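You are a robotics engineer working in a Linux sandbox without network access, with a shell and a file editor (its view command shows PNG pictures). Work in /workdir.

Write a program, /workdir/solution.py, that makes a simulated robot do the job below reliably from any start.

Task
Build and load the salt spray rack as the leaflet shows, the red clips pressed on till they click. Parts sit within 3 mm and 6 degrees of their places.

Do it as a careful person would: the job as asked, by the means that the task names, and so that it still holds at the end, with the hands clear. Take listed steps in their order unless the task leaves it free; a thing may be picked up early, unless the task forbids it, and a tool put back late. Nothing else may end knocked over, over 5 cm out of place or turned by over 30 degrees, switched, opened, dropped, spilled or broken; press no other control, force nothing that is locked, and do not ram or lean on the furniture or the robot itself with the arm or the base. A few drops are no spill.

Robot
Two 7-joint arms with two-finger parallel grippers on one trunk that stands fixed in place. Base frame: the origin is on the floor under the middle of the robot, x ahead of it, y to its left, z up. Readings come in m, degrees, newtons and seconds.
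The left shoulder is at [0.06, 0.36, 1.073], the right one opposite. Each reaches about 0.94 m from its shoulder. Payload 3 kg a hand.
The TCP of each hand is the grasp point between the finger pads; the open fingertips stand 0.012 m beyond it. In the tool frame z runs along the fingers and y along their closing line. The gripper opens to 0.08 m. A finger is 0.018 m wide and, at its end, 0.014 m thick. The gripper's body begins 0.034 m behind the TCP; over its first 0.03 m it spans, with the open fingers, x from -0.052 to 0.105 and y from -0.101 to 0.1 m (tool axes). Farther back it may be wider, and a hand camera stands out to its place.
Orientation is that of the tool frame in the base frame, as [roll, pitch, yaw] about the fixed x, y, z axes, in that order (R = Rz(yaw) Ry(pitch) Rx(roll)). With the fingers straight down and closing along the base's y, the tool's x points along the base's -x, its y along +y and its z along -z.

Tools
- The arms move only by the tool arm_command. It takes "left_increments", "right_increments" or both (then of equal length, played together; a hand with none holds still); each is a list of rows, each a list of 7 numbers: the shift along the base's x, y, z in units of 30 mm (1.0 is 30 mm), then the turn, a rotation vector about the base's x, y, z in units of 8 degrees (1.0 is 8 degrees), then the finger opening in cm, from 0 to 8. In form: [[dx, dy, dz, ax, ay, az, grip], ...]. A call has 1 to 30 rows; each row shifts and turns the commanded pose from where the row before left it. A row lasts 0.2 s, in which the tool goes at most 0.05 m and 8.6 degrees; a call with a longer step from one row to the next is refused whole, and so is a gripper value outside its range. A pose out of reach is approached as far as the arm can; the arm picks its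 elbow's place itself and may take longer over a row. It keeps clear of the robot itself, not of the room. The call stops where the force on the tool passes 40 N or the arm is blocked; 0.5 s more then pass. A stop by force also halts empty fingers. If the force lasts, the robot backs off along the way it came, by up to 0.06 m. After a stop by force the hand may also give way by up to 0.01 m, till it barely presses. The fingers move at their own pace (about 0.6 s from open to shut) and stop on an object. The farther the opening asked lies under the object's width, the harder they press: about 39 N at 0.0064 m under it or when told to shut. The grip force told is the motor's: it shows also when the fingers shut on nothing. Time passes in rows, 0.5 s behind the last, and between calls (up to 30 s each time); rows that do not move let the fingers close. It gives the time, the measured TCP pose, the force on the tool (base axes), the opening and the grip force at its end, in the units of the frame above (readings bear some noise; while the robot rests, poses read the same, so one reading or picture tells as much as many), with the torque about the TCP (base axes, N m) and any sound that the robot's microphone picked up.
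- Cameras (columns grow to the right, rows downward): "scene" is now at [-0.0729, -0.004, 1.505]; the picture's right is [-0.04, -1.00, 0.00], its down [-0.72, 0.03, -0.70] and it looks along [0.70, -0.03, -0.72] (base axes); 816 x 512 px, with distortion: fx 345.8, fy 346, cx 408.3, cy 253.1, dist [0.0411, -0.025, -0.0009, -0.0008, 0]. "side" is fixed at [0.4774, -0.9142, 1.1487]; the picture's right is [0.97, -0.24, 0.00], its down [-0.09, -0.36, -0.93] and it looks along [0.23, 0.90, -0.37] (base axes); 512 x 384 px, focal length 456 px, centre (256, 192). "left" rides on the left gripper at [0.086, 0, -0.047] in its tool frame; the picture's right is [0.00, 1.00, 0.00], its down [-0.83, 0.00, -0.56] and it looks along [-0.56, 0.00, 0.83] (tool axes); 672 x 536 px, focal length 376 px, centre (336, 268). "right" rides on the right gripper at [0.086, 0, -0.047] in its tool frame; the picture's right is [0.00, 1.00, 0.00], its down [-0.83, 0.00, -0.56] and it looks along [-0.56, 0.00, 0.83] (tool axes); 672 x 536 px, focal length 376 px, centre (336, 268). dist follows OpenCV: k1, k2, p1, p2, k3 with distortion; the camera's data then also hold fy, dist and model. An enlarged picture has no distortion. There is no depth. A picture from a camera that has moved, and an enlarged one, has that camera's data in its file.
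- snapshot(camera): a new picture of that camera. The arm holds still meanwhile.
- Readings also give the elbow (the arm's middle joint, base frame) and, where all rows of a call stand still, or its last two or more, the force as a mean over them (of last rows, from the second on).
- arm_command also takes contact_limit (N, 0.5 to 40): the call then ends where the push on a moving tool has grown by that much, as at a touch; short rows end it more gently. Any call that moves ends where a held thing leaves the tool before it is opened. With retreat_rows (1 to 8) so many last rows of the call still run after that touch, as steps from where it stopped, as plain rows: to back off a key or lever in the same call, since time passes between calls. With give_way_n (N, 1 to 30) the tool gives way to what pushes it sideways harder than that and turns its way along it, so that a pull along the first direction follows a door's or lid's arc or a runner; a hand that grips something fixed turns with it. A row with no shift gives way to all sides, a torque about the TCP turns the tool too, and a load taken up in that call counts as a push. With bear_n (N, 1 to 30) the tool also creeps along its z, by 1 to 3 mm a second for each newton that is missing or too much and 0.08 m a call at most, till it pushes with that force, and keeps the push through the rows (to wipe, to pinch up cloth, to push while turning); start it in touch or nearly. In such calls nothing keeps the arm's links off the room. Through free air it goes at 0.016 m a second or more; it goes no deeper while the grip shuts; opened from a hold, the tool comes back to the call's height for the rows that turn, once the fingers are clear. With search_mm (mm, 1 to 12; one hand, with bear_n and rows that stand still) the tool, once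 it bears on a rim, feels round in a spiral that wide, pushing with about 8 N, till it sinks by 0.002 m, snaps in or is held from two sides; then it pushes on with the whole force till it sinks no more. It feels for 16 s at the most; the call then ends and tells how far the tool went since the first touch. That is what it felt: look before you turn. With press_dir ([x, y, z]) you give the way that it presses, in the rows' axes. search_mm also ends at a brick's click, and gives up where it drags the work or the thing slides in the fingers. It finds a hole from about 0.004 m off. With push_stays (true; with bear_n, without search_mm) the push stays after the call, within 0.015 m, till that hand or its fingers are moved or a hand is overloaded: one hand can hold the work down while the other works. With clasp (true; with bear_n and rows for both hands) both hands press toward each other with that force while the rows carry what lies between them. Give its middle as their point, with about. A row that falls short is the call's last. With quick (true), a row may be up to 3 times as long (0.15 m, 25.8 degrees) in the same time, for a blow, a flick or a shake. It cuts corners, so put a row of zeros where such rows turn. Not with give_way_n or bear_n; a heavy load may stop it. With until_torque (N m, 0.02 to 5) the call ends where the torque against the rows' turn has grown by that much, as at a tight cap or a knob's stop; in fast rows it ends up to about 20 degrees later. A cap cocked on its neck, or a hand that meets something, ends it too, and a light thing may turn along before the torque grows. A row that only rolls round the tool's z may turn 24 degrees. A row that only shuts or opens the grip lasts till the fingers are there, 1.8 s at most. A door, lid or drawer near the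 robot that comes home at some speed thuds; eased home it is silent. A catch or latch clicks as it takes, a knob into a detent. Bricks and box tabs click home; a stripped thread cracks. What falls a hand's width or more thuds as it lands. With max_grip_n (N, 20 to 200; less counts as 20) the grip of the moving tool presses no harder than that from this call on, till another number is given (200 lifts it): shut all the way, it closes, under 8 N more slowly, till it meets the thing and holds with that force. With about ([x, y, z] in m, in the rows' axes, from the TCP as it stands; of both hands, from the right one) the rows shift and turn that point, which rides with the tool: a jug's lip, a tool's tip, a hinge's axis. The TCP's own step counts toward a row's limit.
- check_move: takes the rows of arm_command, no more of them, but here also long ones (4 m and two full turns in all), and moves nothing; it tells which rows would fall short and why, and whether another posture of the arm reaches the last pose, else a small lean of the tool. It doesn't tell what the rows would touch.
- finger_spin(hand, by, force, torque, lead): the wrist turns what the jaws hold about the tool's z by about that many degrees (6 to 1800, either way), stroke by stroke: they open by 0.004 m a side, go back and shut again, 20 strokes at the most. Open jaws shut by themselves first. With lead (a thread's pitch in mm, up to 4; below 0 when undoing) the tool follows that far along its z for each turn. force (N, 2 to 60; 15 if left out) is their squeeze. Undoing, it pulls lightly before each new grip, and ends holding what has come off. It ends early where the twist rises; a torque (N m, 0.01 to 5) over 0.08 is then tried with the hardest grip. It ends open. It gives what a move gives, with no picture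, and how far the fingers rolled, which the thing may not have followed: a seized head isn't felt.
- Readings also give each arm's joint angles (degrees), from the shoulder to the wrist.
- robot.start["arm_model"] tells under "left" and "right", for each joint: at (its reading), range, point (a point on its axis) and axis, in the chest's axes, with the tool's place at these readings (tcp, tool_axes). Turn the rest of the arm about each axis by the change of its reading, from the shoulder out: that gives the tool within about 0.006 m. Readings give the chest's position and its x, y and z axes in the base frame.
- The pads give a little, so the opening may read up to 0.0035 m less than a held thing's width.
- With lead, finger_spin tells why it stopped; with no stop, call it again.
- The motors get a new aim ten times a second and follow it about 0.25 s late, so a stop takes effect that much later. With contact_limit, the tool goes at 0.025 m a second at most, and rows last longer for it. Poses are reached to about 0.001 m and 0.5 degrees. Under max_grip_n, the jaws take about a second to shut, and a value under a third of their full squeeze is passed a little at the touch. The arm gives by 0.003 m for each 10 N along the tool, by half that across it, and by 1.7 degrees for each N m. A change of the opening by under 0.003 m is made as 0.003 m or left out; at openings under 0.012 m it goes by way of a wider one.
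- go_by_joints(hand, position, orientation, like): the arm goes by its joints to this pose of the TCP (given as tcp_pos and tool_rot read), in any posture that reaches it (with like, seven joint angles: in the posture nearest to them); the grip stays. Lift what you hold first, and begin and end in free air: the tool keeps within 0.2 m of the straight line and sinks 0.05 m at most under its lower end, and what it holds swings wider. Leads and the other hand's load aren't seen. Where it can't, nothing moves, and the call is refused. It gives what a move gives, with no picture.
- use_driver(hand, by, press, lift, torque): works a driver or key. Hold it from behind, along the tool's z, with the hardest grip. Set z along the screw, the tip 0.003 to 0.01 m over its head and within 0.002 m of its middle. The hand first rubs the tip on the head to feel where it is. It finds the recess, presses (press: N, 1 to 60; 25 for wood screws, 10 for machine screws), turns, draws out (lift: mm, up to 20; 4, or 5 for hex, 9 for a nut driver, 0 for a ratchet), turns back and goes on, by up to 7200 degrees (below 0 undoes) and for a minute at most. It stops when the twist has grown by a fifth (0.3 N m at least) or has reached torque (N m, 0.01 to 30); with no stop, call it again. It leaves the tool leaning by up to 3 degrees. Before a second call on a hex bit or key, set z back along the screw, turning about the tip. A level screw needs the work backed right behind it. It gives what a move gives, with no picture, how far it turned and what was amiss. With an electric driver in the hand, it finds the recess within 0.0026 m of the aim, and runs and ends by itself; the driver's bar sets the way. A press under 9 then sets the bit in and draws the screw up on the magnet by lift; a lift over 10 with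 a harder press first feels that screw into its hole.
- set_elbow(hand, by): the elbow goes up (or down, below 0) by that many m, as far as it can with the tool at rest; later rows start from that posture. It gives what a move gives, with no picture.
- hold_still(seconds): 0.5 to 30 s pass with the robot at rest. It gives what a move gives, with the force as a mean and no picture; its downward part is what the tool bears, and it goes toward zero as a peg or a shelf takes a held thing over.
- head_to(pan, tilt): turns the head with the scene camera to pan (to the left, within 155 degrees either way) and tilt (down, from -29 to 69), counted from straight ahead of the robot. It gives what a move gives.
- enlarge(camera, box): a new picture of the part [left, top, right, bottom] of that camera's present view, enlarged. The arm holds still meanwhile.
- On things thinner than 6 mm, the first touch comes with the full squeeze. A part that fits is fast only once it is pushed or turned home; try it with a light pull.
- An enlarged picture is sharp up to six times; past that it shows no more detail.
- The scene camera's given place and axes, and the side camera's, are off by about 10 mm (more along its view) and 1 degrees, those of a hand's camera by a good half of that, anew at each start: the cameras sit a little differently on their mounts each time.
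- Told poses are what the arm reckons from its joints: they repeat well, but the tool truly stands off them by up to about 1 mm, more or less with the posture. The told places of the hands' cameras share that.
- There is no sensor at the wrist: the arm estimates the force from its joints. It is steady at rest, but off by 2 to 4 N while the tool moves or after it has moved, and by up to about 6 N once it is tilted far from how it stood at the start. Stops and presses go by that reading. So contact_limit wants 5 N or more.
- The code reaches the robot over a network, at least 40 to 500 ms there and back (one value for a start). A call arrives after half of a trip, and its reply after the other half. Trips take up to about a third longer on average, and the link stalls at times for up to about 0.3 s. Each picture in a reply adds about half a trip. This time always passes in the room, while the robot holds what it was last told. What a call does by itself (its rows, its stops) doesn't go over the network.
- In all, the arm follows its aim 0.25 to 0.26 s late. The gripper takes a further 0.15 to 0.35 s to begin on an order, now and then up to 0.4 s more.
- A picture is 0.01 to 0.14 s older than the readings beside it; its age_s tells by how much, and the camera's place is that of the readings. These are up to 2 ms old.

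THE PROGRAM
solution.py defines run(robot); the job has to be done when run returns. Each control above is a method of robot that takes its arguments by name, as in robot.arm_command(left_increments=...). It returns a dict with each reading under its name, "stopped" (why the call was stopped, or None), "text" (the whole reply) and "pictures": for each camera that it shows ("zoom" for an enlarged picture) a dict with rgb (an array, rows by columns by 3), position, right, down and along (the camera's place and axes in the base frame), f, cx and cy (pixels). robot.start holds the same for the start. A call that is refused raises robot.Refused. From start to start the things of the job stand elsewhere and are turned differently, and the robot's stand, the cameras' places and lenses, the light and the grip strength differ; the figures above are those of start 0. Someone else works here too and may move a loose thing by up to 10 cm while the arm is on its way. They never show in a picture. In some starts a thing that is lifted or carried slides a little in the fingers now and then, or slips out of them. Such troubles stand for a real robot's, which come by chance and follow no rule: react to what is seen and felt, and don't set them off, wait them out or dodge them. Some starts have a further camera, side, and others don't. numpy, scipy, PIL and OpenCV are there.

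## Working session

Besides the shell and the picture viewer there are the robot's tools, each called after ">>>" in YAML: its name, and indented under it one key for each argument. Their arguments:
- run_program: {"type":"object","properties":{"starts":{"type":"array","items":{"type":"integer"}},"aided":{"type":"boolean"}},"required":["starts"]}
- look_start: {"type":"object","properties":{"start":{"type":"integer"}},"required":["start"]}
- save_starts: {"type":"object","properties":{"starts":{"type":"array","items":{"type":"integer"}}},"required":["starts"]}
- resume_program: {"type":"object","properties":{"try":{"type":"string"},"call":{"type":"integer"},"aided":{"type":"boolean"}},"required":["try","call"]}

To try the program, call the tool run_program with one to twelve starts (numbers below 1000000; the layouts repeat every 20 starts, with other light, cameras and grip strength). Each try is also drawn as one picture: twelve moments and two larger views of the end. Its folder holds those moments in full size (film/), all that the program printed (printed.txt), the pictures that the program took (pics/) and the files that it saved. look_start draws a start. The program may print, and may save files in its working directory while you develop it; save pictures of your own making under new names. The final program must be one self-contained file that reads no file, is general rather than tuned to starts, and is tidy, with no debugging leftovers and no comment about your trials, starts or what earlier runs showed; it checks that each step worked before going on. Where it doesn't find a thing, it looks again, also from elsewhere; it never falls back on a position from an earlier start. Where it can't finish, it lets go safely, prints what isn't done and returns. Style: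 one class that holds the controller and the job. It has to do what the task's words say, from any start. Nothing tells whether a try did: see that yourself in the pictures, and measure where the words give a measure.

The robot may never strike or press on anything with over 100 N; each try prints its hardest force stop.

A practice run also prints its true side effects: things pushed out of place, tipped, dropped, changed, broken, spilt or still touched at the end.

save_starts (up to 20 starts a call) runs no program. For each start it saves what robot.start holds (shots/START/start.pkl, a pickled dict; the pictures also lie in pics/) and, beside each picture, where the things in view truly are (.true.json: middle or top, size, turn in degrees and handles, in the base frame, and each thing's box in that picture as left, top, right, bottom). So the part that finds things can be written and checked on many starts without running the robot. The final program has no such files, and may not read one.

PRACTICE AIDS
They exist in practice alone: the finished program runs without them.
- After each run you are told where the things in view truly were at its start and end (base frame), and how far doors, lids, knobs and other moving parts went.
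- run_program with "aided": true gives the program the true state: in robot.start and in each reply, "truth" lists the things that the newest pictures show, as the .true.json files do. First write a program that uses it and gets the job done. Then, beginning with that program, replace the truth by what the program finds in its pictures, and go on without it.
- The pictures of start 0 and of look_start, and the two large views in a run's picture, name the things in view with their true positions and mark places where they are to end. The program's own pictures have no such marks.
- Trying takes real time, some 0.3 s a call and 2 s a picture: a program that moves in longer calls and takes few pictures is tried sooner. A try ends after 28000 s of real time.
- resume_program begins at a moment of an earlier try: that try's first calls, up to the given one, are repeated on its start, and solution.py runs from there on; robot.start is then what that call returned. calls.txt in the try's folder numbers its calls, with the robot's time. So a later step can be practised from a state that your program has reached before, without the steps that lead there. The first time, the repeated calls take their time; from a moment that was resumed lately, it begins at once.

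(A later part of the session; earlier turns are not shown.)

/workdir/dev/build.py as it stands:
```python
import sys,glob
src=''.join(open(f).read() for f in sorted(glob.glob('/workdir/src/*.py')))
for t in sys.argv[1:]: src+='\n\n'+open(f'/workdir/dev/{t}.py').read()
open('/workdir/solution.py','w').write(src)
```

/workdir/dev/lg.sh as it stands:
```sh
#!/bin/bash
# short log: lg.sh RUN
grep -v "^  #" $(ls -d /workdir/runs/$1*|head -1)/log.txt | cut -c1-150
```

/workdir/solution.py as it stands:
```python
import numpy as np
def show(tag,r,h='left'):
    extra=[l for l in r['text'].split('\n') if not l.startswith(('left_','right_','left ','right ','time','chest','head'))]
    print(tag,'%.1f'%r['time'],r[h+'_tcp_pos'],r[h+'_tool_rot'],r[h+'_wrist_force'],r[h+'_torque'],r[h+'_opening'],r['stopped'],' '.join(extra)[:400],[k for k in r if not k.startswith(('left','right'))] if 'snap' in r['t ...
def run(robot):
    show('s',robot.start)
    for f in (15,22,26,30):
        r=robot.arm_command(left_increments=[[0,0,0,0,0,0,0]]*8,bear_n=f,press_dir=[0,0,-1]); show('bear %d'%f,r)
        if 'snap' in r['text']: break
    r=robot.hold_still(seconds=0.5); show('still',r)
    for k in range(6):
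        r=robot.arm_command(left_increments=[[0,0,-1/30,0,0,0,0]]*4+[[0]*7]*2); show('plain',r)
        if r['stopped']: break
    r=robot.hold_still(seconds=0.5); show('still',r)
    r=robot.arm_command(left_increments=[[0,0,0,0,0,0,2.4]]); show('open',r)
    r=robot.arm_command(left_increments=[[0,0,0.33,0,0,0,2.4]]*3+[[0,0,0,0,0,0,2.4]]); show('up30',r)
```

```bash
cd /workdir; echo '{"resume":"/workdir/runs/011_start0/ck184.pkl","force":true}' > tmp/cfg.json; python dev/build.py tail_dev; python -c "import ast;ast.parse(open('solution.py').read())"; cat dev/p2.py
```

```text
from p1 import *
def diag(st,name,xy,hand):
    b=light(st); t=min([t for t in b.things if t.kind.name==name],key=lambda t:norm(t.pose[:2,3]-xy)); k=t.kind
    others=[o for o in b.things if o is not t and o.kind.name not in('cheek',) and not (name=='bar' and o.kind.name=='bar')]
    room=make_room(others,b.bench); arm=b.arms[hand]
    print(st,name,'pose\n',np.round(t.pose,3),'shoulder',arm.points[0])
    tools,costs=ways(k,k.grips,k.gives,t.pose[2,:3])
    lean=np.arccos(np.clip(-(t.pose@tools)[...,2,2],-1,1))/DEG
    tw,gi,gr=np.nonzero(lean<68); T=tools[tw,gi,gr]
    print(' lean ok',len(T))
    j,s=solve_arm(arm,t.pose@T); ok=np.isfinite(s); print(' reach ok',ok.sum())
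    tw,gi,gr,T,s,j=tw[ok],gi[ok],gr[ok],T[ok],s[ok],j[ok]
    op=least_openings(k.shape,t.pose[:3,:3],T,k.grips.widths[gr]); ok=np.isfinite(op); print(' own ok',ok.sum())
    tw,gi,gr,T,s,op,j=tw[ok],gi[ok],gr[ok],T[ok],s[ok],op[ok],j[ok]
    nd,_=lift_needed(room,t.pose@T,op)
    spare=headroom(room.wide, wrist_points(arm, j))
    for i in np.argsort(nd)[:6]: print('  need %.1f op %.0f give %s grip at %s lean %.0f strain %.1f spare %.0f'%(nd[i]*1000,op[i]*1000,k.gives[gi[i]],np.round((T[i]@PAD)[:3,3]*1000),lean[tw[i],gi[i],gr[i]],s[i],spare[i]*1000))
    o=rate_taking(arm,room,t); print(' finite',np.isfinite(o.cost).sum(),len(o.cost),np.sort(o.cost)[:5])
if __name__=='__main__':
    diag(1,'funnel',(0.887,-0.32),'right'); diag(14,'funnel',(0.887,-0.32),'right'); diag(1,'bar',(0.927,0.23),'left'); diag(18,'bar',(0.895,0.139),'left')
```

>>> resume_program:
  try: "011_start0"
  call: 184

```text
start 0: the program ran to its end; ended at 852 s after 118 calls; force stops 0; side effects: none; picture: runs/013_start0/film.png
truly, at the start (base frame, m): rack cheek middle [0.638, 0.307, 0.785], turned -96.0 degrees; hanger bar middle [0.738, 0.211, 0.764], turned -96.0 degrees; rack cheek middle [0.631, 0.243, 0.785], turned -96.0 degrees; hanger bar middle [0.796, 0.204, 0.764], turned -96.0 degrees; zinc sample bolt middle [0.768, -0.295, 0.774], turned -30.0 degrees; zinc sample bolt middle [0.614, -0.454, 0.748], turned -28.0 degrees; passivated sample bolt middle [0.622, -0.22, 0.774], turned -70.0 degrees; passivated sample bolt middle [0.712, -0.19, 0.766], turned -168.0 degrees; oxide sample bolt middle [0.666, -0.277, 0.774], turned -150.0 degrees; oxide sample bolt middle [0.863, -0.39, 0.766], turned 131.0 degrees; fog collector middle [0.735, -0.24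, 0.778], turned -90.0 degrees; fog funnel middle [0.579, -0.4, 0.779], turned 87.0 degrees; reference panel middle [0.735, -0.378, 0.783], turned -90.0 degrees; locking clip middle [0.888, 0.232, 0.748], turned 79.0 degrees; locking clip middle [0.663, 0.131, 0.756], turned -5.0 degrees; frame board middle [0.694, 0.216, 0.751], turned -96.0 degrees
truly, at the end (base frame, m): rack cheek middle [0.766, 0.035, 0.791], turned -90.0 degrees; hanger bar middle [0.74, -0.05, 0.822], turned -90.0 degrees; rack cheek middle [0.766, -0.135, 0.791], turned -90.0 degrees; hanger bar middle [0.792, -0.051, 0.822], turned -90.0 degrees; zinc sample bolt middle [0.791, -0.001, 0.81], turned 145.0 degrees; zinc sample bolt middle [0.74, 0.0, 0.81], turned 147.0 degrees; passivated sample bolt middle [0.792, -0.051, 0.81], turned -30.0 degrees; passivated sample bolt middle [0.74, -0.049, 0.81], turned -150.0 degrees; oxide sample bolt middle [0.792, -0.1, 0.81], turned -30.0 degrees; oxide sample bolt middle [0.74, -0.1, 0.81], turned -90.0 degrees; fog collector middle [0.735, -0.24, 0.778], turned -90.0 degrees; fog funnel middle [0.579, -0.4, 0.779], turned 87.0 degrees; reference panel middle [0.684, -0.104, 0.79], turned 90.0 degrees; locking clip middle [0.766, 0.035, 0.83], turned -90.0 degrees; locking clip middle [0.766, -0.135, 0.831], turned -91.0 degrees; specimen board middle [0.7, -0.31, 0.756], turned -90.0 degrees
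SETBACK #235 the zinc bolt slid in the fingers
SETBACK #257 the panel did not go in
SETBACK #273 the panel is not where it was
SETBACK #284 the panel is not where it was
STUCK no panel can be found and taken
seated 12 of 15, calls 302, sim 851 s, real 497 s
```

```bash
cd /workdir; dev/lg.sh 013; grep -E "#(25[0-9]|26[0-9]) " runs/013_start0/log.txt | cut -c1-420
```

```text
CHECKPOINT 184
TAKE right black bolt cost 1.9 lean 1 give [0 0] lift 0.0 open 26 at [ 0.666 -0.277  0.803]
   confirm black bolt share 0.90 moved [ 0.4  1.  -0.4] [-0.2 -0.5  0.9]
   held black bolt share 0.81 moved [ 0.  -0.1 -0.2] [-0.3 -0.1  0.1]
PUT  seat cost 1.9 lean 0 give [0 0] lift 3.6 open 26 at [ 0.795 -0.098  0.842]
   held black bolt share 0.87 moved [0.3 0.2 0. ] [ 0.4 -0.5 -0.3]
   base base share 0.86 moved [ 0.1 -0.1 -0.2] [0.  0.  0.1]
   host bar share 0.91 moved [-0.5 -0.7 -0. ] [ 0.2  0.1 -0.2]
   inserted short -0.2 miss [0.1 0.2 0.2] [ 0.1 -0.   0. ]
   base base share 0.80 moved [ 0.1  0.2 -0. ] [0. 0. 0.]
   sits black bolt share 0.72 moved [ 0.2 -0.2 -0.4] [ 0.1  0.5 -0.2]
CHECKPOINT 199
TAKE right yellow bolt cost 3.7 lean 10 give [0 0] lift 0.0 open 26 at [ 0.712 -0.19   0.796]
   confirm yellow bolt share 0.92 moved [ 0.2  0.9 -0.3] [ 1.1 -0.7  0.9]
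   held yellow bolt share 0.87 moved [-0.3  0.2  0.1] [0.5 0.6 0.3]
PUT  seat cost 2.2 lean 10 give [0 0] lift 4.4 open 26 at [ 0.743 -0.048  0.843]
   held yellow bolt share 0.88 moved [ 0.1 -0.1 -0. ] [-0.3 -0.3  0. ]
   base base share 0.84 moved [-0.   0.1 -0.2] [ 0.  -0.  -0.1]
   host bar share 0.95 moved [ 0.1 -0.2 -0.1] [-0.   0.2  0.1]
   inserted short -0.5 miss [-0.2  0.2  0.5] [-0.1 -0.  -0. ]
   base base share 0.89 moved [-0.1 -0.3  0.1] [ 0. -0.  0.]
   sits yellow bolt share 0.83 moved [0.6 1.2 0.7] [ 0.7 -0.3  0.9]
CHECKPOINT 212
TAKE right black bolt cost 2.4 lean 15 give [0 0] lift 0.0 open 26 at [ 0.862 -0.39   0.797]
   confirm black bolt share 0.90 moved [ 0.   0.9 -0.3] [0.2 0.3 1.5]
   held black bolt share 0.87 moved [-0.1  0.3 -0.1] [0.6 0.1 0.1]
PUT  seat cost 2.5 lean 16 give [0 0] lift 5.0 open 26 at [ 0.743 -0.099  0.844]
   held black bolt share 0.85 moved [ 0.2 -0.1 -0.1] [-0.2 -0.2  0.6]
   base base share 0.84 moved [ 0.3 -0.3 -0.1] [ 0. -0.  0.]
   host bar share 0.93 moved [-0.3 -0.4 -0. ] [-0.   0.2 -0.1]
   inserted short -0.7 miss [-0.3 -0.1  0.7] [0.  0.1 0.1]
   base base share 0.83 moved [-0.1  0.5  0.1] [ 0. -0.  0.]
   sits black bolt share 0.75 moved [ 0.4  0.1 -0.3] [-0.1  0.7 -0.6]
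CHECKPOINT 226
TAKE right zinc bolt cost 19.1 lean 43 give [0 0] lift 0.0 open 20 at [ 0.611 -0.457  0.762]
   confirm zinc bolt share 0.66 moved [-0.2  0.8 -0.2] [-0.2 -0.4  2.3]
   held zinc bolt share 0.72 moved [ 0.1 -0.5 -0.3] [-3.4  1.3 -1.4]
PUT  park cost 22.1 lean 39 give [0 0] lift 0.0 open 20 at [ 0.568 -0.151  0.757]
   held zinc bolt share 0.60 moved [ 0.9  0.2 -2.4] [ 9.6 -6.3  1. ]
SETBACK #235 the zinc bolt slid in the fingers
PUT  seat cost 6.6 lean 35 give [0 0] lift 31.1 open 29 at [ 0.733 -0.004  0.848]
   held zinc bolt share 0.67 moved [-0.2  0.3 -0. ] [1.  0.9 0.7]
   base base share 0.88 moved [-0.2 -0.1 -0.1] [-0.  0.  0.]
   host bar share 0.92 moved [-0.  -0.1 -0.1] [-0.1 -0.2 -0. ]
   inserted short 13.5 miss [ -0.5   0.3 -13.5] [0.1 0.3 0.1]
   inserted short 2.2 miss [-1.3 -2.7 -2.2] [-0.3  1.3  0. ]
   base base share 0.70 moved [ 0.5  0.3 -0. ] [-0.  -0.   0.3]
   sits zinc bolt share 0.77 moved [0.1 0.  0.2] [ 0.3 -0.8 -3.1]
CHECKPOINT 244
TAKE right panel cost 1.8 lean 21 give [0 0] lift 0.0 open 58 at [ 0.736 -0.378  0.808]
   confirm panel share 0.90 moved [1.1 0.5 0.1] [-0.4  0.1 -0. ]
   held panel share 0.91 moved [ 0.4 -0.   0.3] [-0.  -0.6 -0.4]
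PUT  seat cost 1.5 lean 1 give [0 0] lift 0.0 open 58 at [ 0.691 -0.104  0.811]
   held panel share 0.82 moved [0.2 0.  0. ] [0.2 0.1 0.4]
   base base share 0.69 moved [-0.8 -0.4  0.1] [-0.  -0.  -0.3]
   inserted short 4.8 miss [-1.6 -0.2 -4.6] [0.2 0.3 0. ]
   inserted short 3.1 miss [-1.1 -1.1 -2.9] [1.4 1.  1.6]
SETBACK #257 the panel did not go in
PUT  seat cost 1.5 lean 1 give [0 0] lift 0.0 open 58 at [ 0.69  -0.104  0.811]
   held panel share 0.87 moved [ 0.2 -0.1  1.7] [ 1.  -0.7  1.7]
   base base share 0.74 moved [-0.6 -0.4  0.1] [-0.  -0.1  0. ]
   inserted short 4.4 miss [-2.  -0.4 -3.9] [-0.2  0.1  0. ]
   inserted short 1.9 miss [-0.4 -1.4 -1.9] [ 0.2  0.5 -0.2]
   base base share 0.74 moved [-0.8  0.5  0.1] [-0.  -0.  -0.2]
   sits panel share 0.80 moved [3.1 0.4 3.7] [-0.1  3.5 -0.1]
CHECKPOINT 267
TAKE left panel cost 0.7 lean 17 give [0 0] lift 0.0 open 58 at [ 0.693 -0.103  0.816]
   confirm panel share 0.50 moved [-1.2  0.   0. ] [-0.  -0.2 -0.1]
SETBACK #273 the panel is not where it was
CHECKPOINT 274
TAKE right panel cost 1.8 lean 14 give [0 0] lift 0.0 open 58 at [ 0.569 -0.124  0.804]
   confirm panel share 0.30 moved [ 1.2 -0.  -0. ] [0.1 1.2 0.5]
SETBACK #284 the panel is not where it was
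CHECKPOINT 285
STUCK no panel can be found and taken
seated 12 of 15, calls 302, sim 851 s, real 497 s
  #250 look r off [ 0.7  1.  -0.5] [-0.  -0.1  0.1]
  #251 676s arm_c r n=30  pos [0.7018, -0.1053, 0.8526] F [-0.5, -0.4, -2.7] op 0.0499 gf 19.5 j [-16, 53, 48, 91, -46, 56, -134] |   
  #252 678s arm_c r n=3  pos [0.702, -0.1051, 0.843] F [1.1, 1.1, -0.9] op 0.0499 gf 19.6 j [-16, 54, 48, 91, -46, 55, -134] |   
  #253 look r off [0.6 1.  0.4] [-0.  0.  0.]
  #254 680s arm_c r n=6  pos [0.6976, -0.1052, 0.8339] F [2.3, 0.4, 0.6] op 0.0499 gf 19.5 j [-16, 54, 47, 92, -47, 54, -133] |   
  #255 683s arm_c r n=11 {'contact_limit': 10} pos [0.691, -0.1051, 0.8155] F [2.1, -1.0, 8.8] op 0.0499 gf 19.4 j [-16, 55, 47, 94, -50, 52, -131] |   
  #256 700s arm_c r n=2 {'bear_n': 9, 'search_mm': 4, 'press_dir': [-0.33986211700996166, -0.0021216311091727755, -0.9404445727587315]} pos [0.6905, -0.1042, 0.8138] F [3.4, 0.1, 4.3] op 0.0499 gf 18.6 j [-15, 54, 44, 94, -49, 52, -129] |   the right tool went since the first touch: [-0.0005, 0.001, -0.0017]
  #257 703s arm_c r n=9  pos [0.7024, -0.1053, 0.847] F [0.3, 1.5, -1.1] op 0.0499 gf 18.9 j [-16, 53, 47, 90, -45, 57, -134] |   
SETBACK #257 the panel did not go in
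  #258 704s arm_c r n=5  pos [0.7019, -0.105, 0.8773] F [0.1, -0.5, -0.2] op 0.0499 gf 18.7 j [-17, 50, 49, 91, -44, 59, -135] |   
  #259 707s arm_c r n=9  pos [0.7009, -0.1056, 0.8412] F [0.7, 1.2, -0.3] op 0.0499 gf 18.9 j [-16, 53, 46, 92, -46, 54, -133] |   
  #260 look r off [0.7 0.8 0.1] [0.  0.  0.1]
  #261 710s arm_c r n=6  pos [0.6968, -0.1055, 0.8333] F [1.5, 0.5, -1.7] op 0.0499 gf 18.4 j [-15, 53, 46, 92, -46, 55, -132] |   
  #262 714s arm_c r n=12 {'contact_limit': 10} pos [0.6907, -0.1048, 0.8135] F [1.4, -0.1, -0.7] op 0.0499 gf 18.8 j [-14, 54, 44, 93, -47, 53, -130] | stopped in row 12 (right hand): the force on the tool changed by as much as was asked; the commanded pose now   
  #263 731s arm_c r n=2 {'bear_n': 9, 'search_mm': 4, 'press_dir': [-0.3390977764410949, -0.00042167038087833735, -0.9406661431708642]} pos [0.6891, -0.1038, 0.8115] F [0.7, -8.2, 6.8] op 0.0499 gf 19.0 j [-13, 54, 43, 93, -46, 52, -130] |   the right tool went since the first touch: [-0.0015, 0.0011, -0.0023]
  #264 732s arm_c r n=2  pos [0.6893, -0.1034, 0.8116] F [0.3, -8.8, 3.5] op 0.0499 gf 18.7 j [-13, 54, 43, 93, -46, 52, -130] |   
  #265 734s arm_c r n=1  pos [0.6893, -0.1034, 0.8116] F [1.1, 0.3, -0.4] op 0.0579 gf 0.1 j [-13, 54, 42, 93, -46, 52, -130] |   
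  #266 736s arm_c r n=5  pos [0.7021, -0.099, 0.8476] F [1.5, 0.4, -0.9] op 0.0579 gf 0.0 j [-13, 52, 44, 90, -44, 56, -132] |   
  #267 look r off [0.4 1.  0.1] [0. 0. 0.]
  #268 743s arm_c r n=30  pos [0.5687, -0.2646, 0.9595] F [3.0, 1.4, -1.3] op 0.0579 gf 0.1 j [-32, 5, 42, 132, -6, 44, -52] |   
  #269 750s arm_c r n=30  pos [0.4326, -0.4342, 1.0683] F [3.3, -0.3, -1.1] op 0.0579 gf 0.1 j [-48, -35, 34, 148, 21, 65, 20] |   
```

View /workdir/runs/013_start0/film.png

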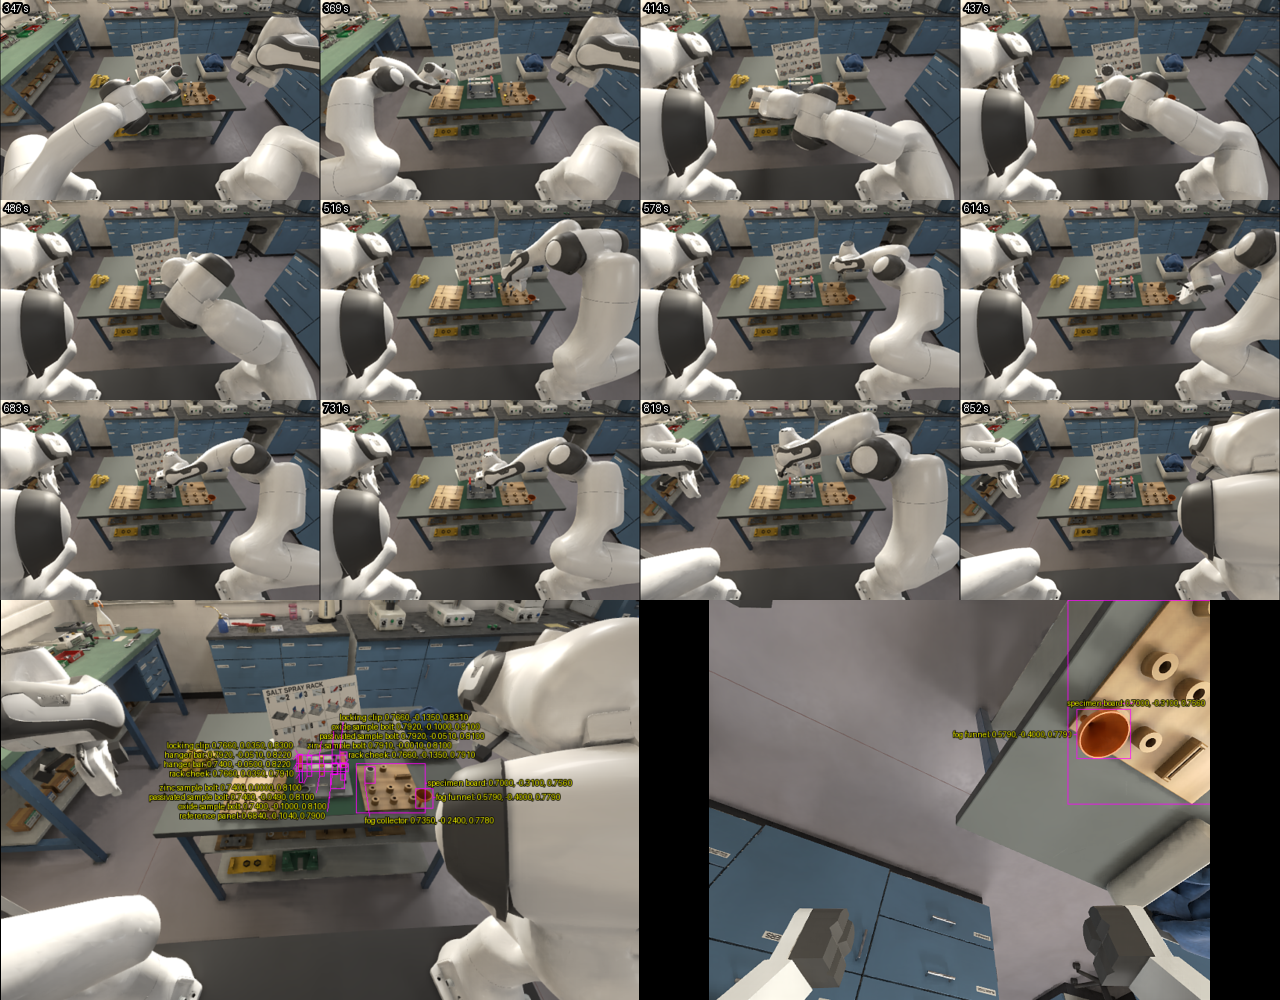

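```bash
cd /workdir/dev; ls ../runs/013_start0/*.fits | xargs -n1 basename | tr '\n' ' '; OMP_NUM_THREADS=1 python ov.py 013 229 233 235 238 253 267 273 284 2>&1 | tail -3
```

```text
v188.fits v192.fits v194.fits v199.fits v201.fits v205.fits v207.fits v212.fits v214.fits v218.fits v221.fits v226.fits v228.fits v232.fits v235.fits v238.fits v244.fits v246.fits v250.fits v253.fits v260.fits v267.fits v273.fits v284.fits     d=pickle.load(open(f'{run}/v{n}.pkl','rb')); rgb=cv2.imread(f'{run}/v{n}.png')[...,::-1].copy()
                  ~~~~^^^^^^^^^^^^^^^^^^^^^^^^
FileNotFoundError: [Errno 2] No such file or directory: '/workdir/runs/013_start0/v229.pkl'
```

```bash
cd /workdir && ls -la . src dev tmp | head -150 && wc -l src/*.py
```

```text
.:
total 136
drwxr-xr-x  9 agent agent  4096 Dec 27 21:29 .
drwxr-xr-x 22 root  root   4096 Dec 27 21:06 ..
drwxr-xr-x  2 agent agent  4096 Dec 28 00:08 dev
drwxr-xr-x  2 agent agent  4096 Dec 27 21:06 pics
drwxr-xr-x 32 agent agent  4096 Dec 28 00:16 runs
drwxr-xr-x 22 agent agent  4096 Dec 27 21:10 shots
-rw-r--r--  1 agent agent 96356 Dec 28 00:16 solution.py
drwxr-xr-x  2 agent agent  4096 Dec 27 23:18 src
drwxr-xr-x  3 agent agent  4096 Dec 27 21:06 start0
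drwxr-xr-x  3 agent agent  4096 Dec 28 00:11 tmp

dev:
total 188
drwxr-xr-x 2 agent agent 4096 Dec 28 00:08 .
drwxr-xr-x 9 agent agent 4096 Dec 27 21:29 ..
-rw-r--r-- 1 agent agent 1166 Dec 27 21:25 ba.py
-rw-r--r-- 1 agent agent  207 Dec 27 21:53 build.py
-rw-r--r-- 1 agent agent  757 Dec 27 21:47 ld.py
-rwxr-xr-x 1 agent agent  107 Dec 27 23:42 lg.sh
-rw-r--r-- 1 agent agent 2341 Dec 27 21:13 lib0.py
-rw-r--r-- 1 agent agent  533 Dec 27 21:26 m1.py
-rw-r--r-- 1 agent agent 1296 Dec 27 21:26 m2.py
-rw-r--r-- 1 agent agent 1026 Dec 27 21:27 m3.py
-rw-r--r-- 1 agent agent 1757 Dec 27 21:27 m4.py
-rw-r--r-- 1 agent agent  689 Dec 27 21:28 m5.py
-rw-r--r-- 1 agent agent  643 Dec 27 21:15 mont.py
-rw-r--r-- 1 agent agent 2896 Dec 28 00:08 off.py
-rw-r--r-- 1 agent agent 1266 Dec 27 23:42 ov.py
-rw-r--r-- 1 agent agent 2178 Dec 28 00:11 p1.py
-rw-r--r-- 1 agent agent 1528 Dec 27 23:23 p2.py
-rw-r--r-- 1 agent agent 4989 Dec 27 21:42 stage1.py
-rw-r--r-- 1 agent agent 1642 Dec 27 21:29 t1.py
-rw-r--r-- 1 agent agent  433 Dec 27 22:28 t10.py
-rw-r--r-- 1 agent agent 3159 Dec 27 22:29 t11.py
-rw-r--r-- 1 agent agent  554 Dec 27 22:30 t12.py
-rw-r--r-- 1 agent agent 1239 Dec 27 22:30 t13.py
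-rw-r--r-- 1 agent agent 1527 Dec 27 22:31 t14.py
-rw-r--r-- 1 agent agent  830 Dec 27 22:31 t15.py
-rw-r--r-- 1 agent agent 2395 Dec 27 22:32 t16.py
-rw-r--r-- 1 agent agent 1499 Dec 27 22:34 t17.py
-rw-r--r-- 1 agent agent  880 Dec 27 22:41 t18.py
-rw-r--r-- 1 agent agent  933 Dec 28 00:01 t19.py
-rw-r--r-- 1 agent agent  922 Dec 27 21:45 t2.py
-rw-r--r-- 1 agent agent 1302 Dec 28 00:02 t20.py
-rw-r--r-- 1 agent agent  499 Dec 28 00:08 t21.py
-rw-r--r-- 1 agent agent  611 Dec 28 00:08 t22.py
-rw-r--r-- 1 agent agent  789 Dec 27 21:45 t3.py
-rw-r--r-- 1 agent agent 1825 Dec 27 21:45 t4.py
-rw-r--r-- 1 agent agent 2774 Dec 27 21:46 t5.py
-rw-r--r-- 1 agent agent  259 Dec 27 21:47 t6.py
-rw-r--r-- 1 agent agent  483 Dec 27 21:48 t7.py
-rw-r--r-- 1 agent agent 1754 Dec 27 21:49 t8.py
-rw-r--r-- 1 agent agent  912 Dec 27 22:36 t9.py
-rw-r--r-- 1 agent agent 5129 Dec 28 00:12 tail_dev.py
-rw-r--r-- 1 agent agent  815 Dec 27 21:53 tail_survey.py
-rw-r--r-- 1 agent agent 3854 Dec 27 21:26 util.py
-rw-r--r-- 1 agent agent  328 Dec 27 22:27 v1.py
-rw-r--r-- 1 agent agent  890 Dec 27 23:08 v2.py

src:
total 112
drwxr-xr-x 2 agent agent  4096 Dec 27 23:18 .
drwxr-xr-x 9 agent agent  4096 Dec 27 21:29 ..
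-rw-r--r-- 1 agent agent  7916 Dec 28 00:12 a_geom.py
-rw-r--r-- 1 agent agent  5180 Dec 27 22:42 b_shapes.py
-rw-r--r-- 1 agent agent 10490 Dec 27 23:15 c_vision.py
-rw-r--r-- 1 agent agent  3477 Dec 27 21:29 d_arm.py
-rw-r--r-- 1 agent agent  2935 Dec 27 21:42 e_relief.py
-rw-r--r-- 1 agent agent  8408 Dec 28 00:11 f_search.py
-rw-r--r-- 1 agent agent  6459 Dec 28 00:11 g_kinds.py
-rw-r--r-- 1 agent agent  9746 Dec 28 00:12 h_plan.py
-rw-r--r-- 1 agent agent 36614 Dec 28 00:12 k_robot.py

tmp:
total 52836
drwxr-xr-x 3 agent agent     4096 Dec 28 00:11 .
drwxr-xr-x 9 agent agent     4096 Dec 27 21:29 ..
-rw-r--r-- 1 agent agent   548743 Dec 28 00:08 a.png
-rw-r--r-- 1 agent agent  1573863 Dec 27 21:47 b.png
-rw-r--r-- 1 agent agent       61 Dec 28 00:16 cfg.json
-rw-r--r-- 1 agent agent  3734670 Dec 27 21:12 m0.png
-rw-r--r-- 1 agent agent  3809524 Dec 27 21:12 m1.png
-rw-r--r-- 1 agent agent      518 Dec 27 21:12 mont.py
-rw-r--r-- 1 agent agent      480 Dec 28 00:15 o1.txt
-rw-r--r-- 1 agent agent      582 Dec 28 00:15 o2.txt
-rw-r--r-- 1 agent agent 44312581 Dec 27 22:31 pads.pkl
drwxr-xr-x 2 agent agent     4096 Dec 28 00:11 src_v1
-rw-r--r-- 1 agent agent      608 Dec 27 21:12 summ.py
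-rw-r--r-- 1 agent agent     3685 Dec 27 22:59 things0.pkl
-rw-r--r-- 1 agent agent     3685 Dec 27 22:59 things1.pkl
-rw-r--r-- 1 agent agent     3685 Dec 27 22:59 things10.pkl
-rw-r--r-- 1 agent agent     3685 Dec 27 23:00 things11.pkl
-rw-r--r-- 1 agent agent     3685 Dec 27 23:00 things12.pkl
-rw-r--r-- 1 agent agent     3685 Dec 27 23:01 things13.pkl
-rw-r--r-- 1 agent agent     3685 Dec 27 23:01 things14.pkl
-rw-r--r-- 1 agent agent     3685 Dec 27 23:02 things15.pkl
-rw-r--r-- 1 agent agent     3685 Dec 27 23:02 things16.pkl
-rw-r--r-- 1 agent agent     3685 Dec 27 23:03 things17.pkl
-rw-r--r-- 1 agent agent     3685 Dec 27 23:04 things18.pkl
-rw-r--r-- 1 agent agent     3685 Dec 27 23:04 things19.pkl
-rw-r--r-- 1 agent agent     3685 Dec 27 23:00 things2.pkl
-rw-r--r-- 1 agent agent     3685 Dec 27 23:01 things3.pkl
-rw-r--r-- 1 agent agent     3685 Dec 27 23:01 things4.pkl
-rw-r--r-- 1 agent agent     3685 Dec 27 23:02 things5.pkl
-rw-r--r-- 1 agent agent     3685 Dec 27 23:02 things6.pkl
-rw-r--r-- 1 agent agent     3685 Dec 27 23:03 things7.pkl
-rw-r--r-- 1 agent agent     3685 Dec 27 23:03 things8.pkl
-rw-r--r-- 1 agent agent     3685 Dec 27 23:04 things9.pkl
  187 src/a_geom.py
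   97 src/b_shapes.py
  183 src/c_vision.py
   64 src/d_arm.py
   64 src/e_relief.py
  145 src/f_search.py
  102 src/g_kinds.py
  182 src/h_plan.py
  695 src/k_robot.py
 1719 total
```

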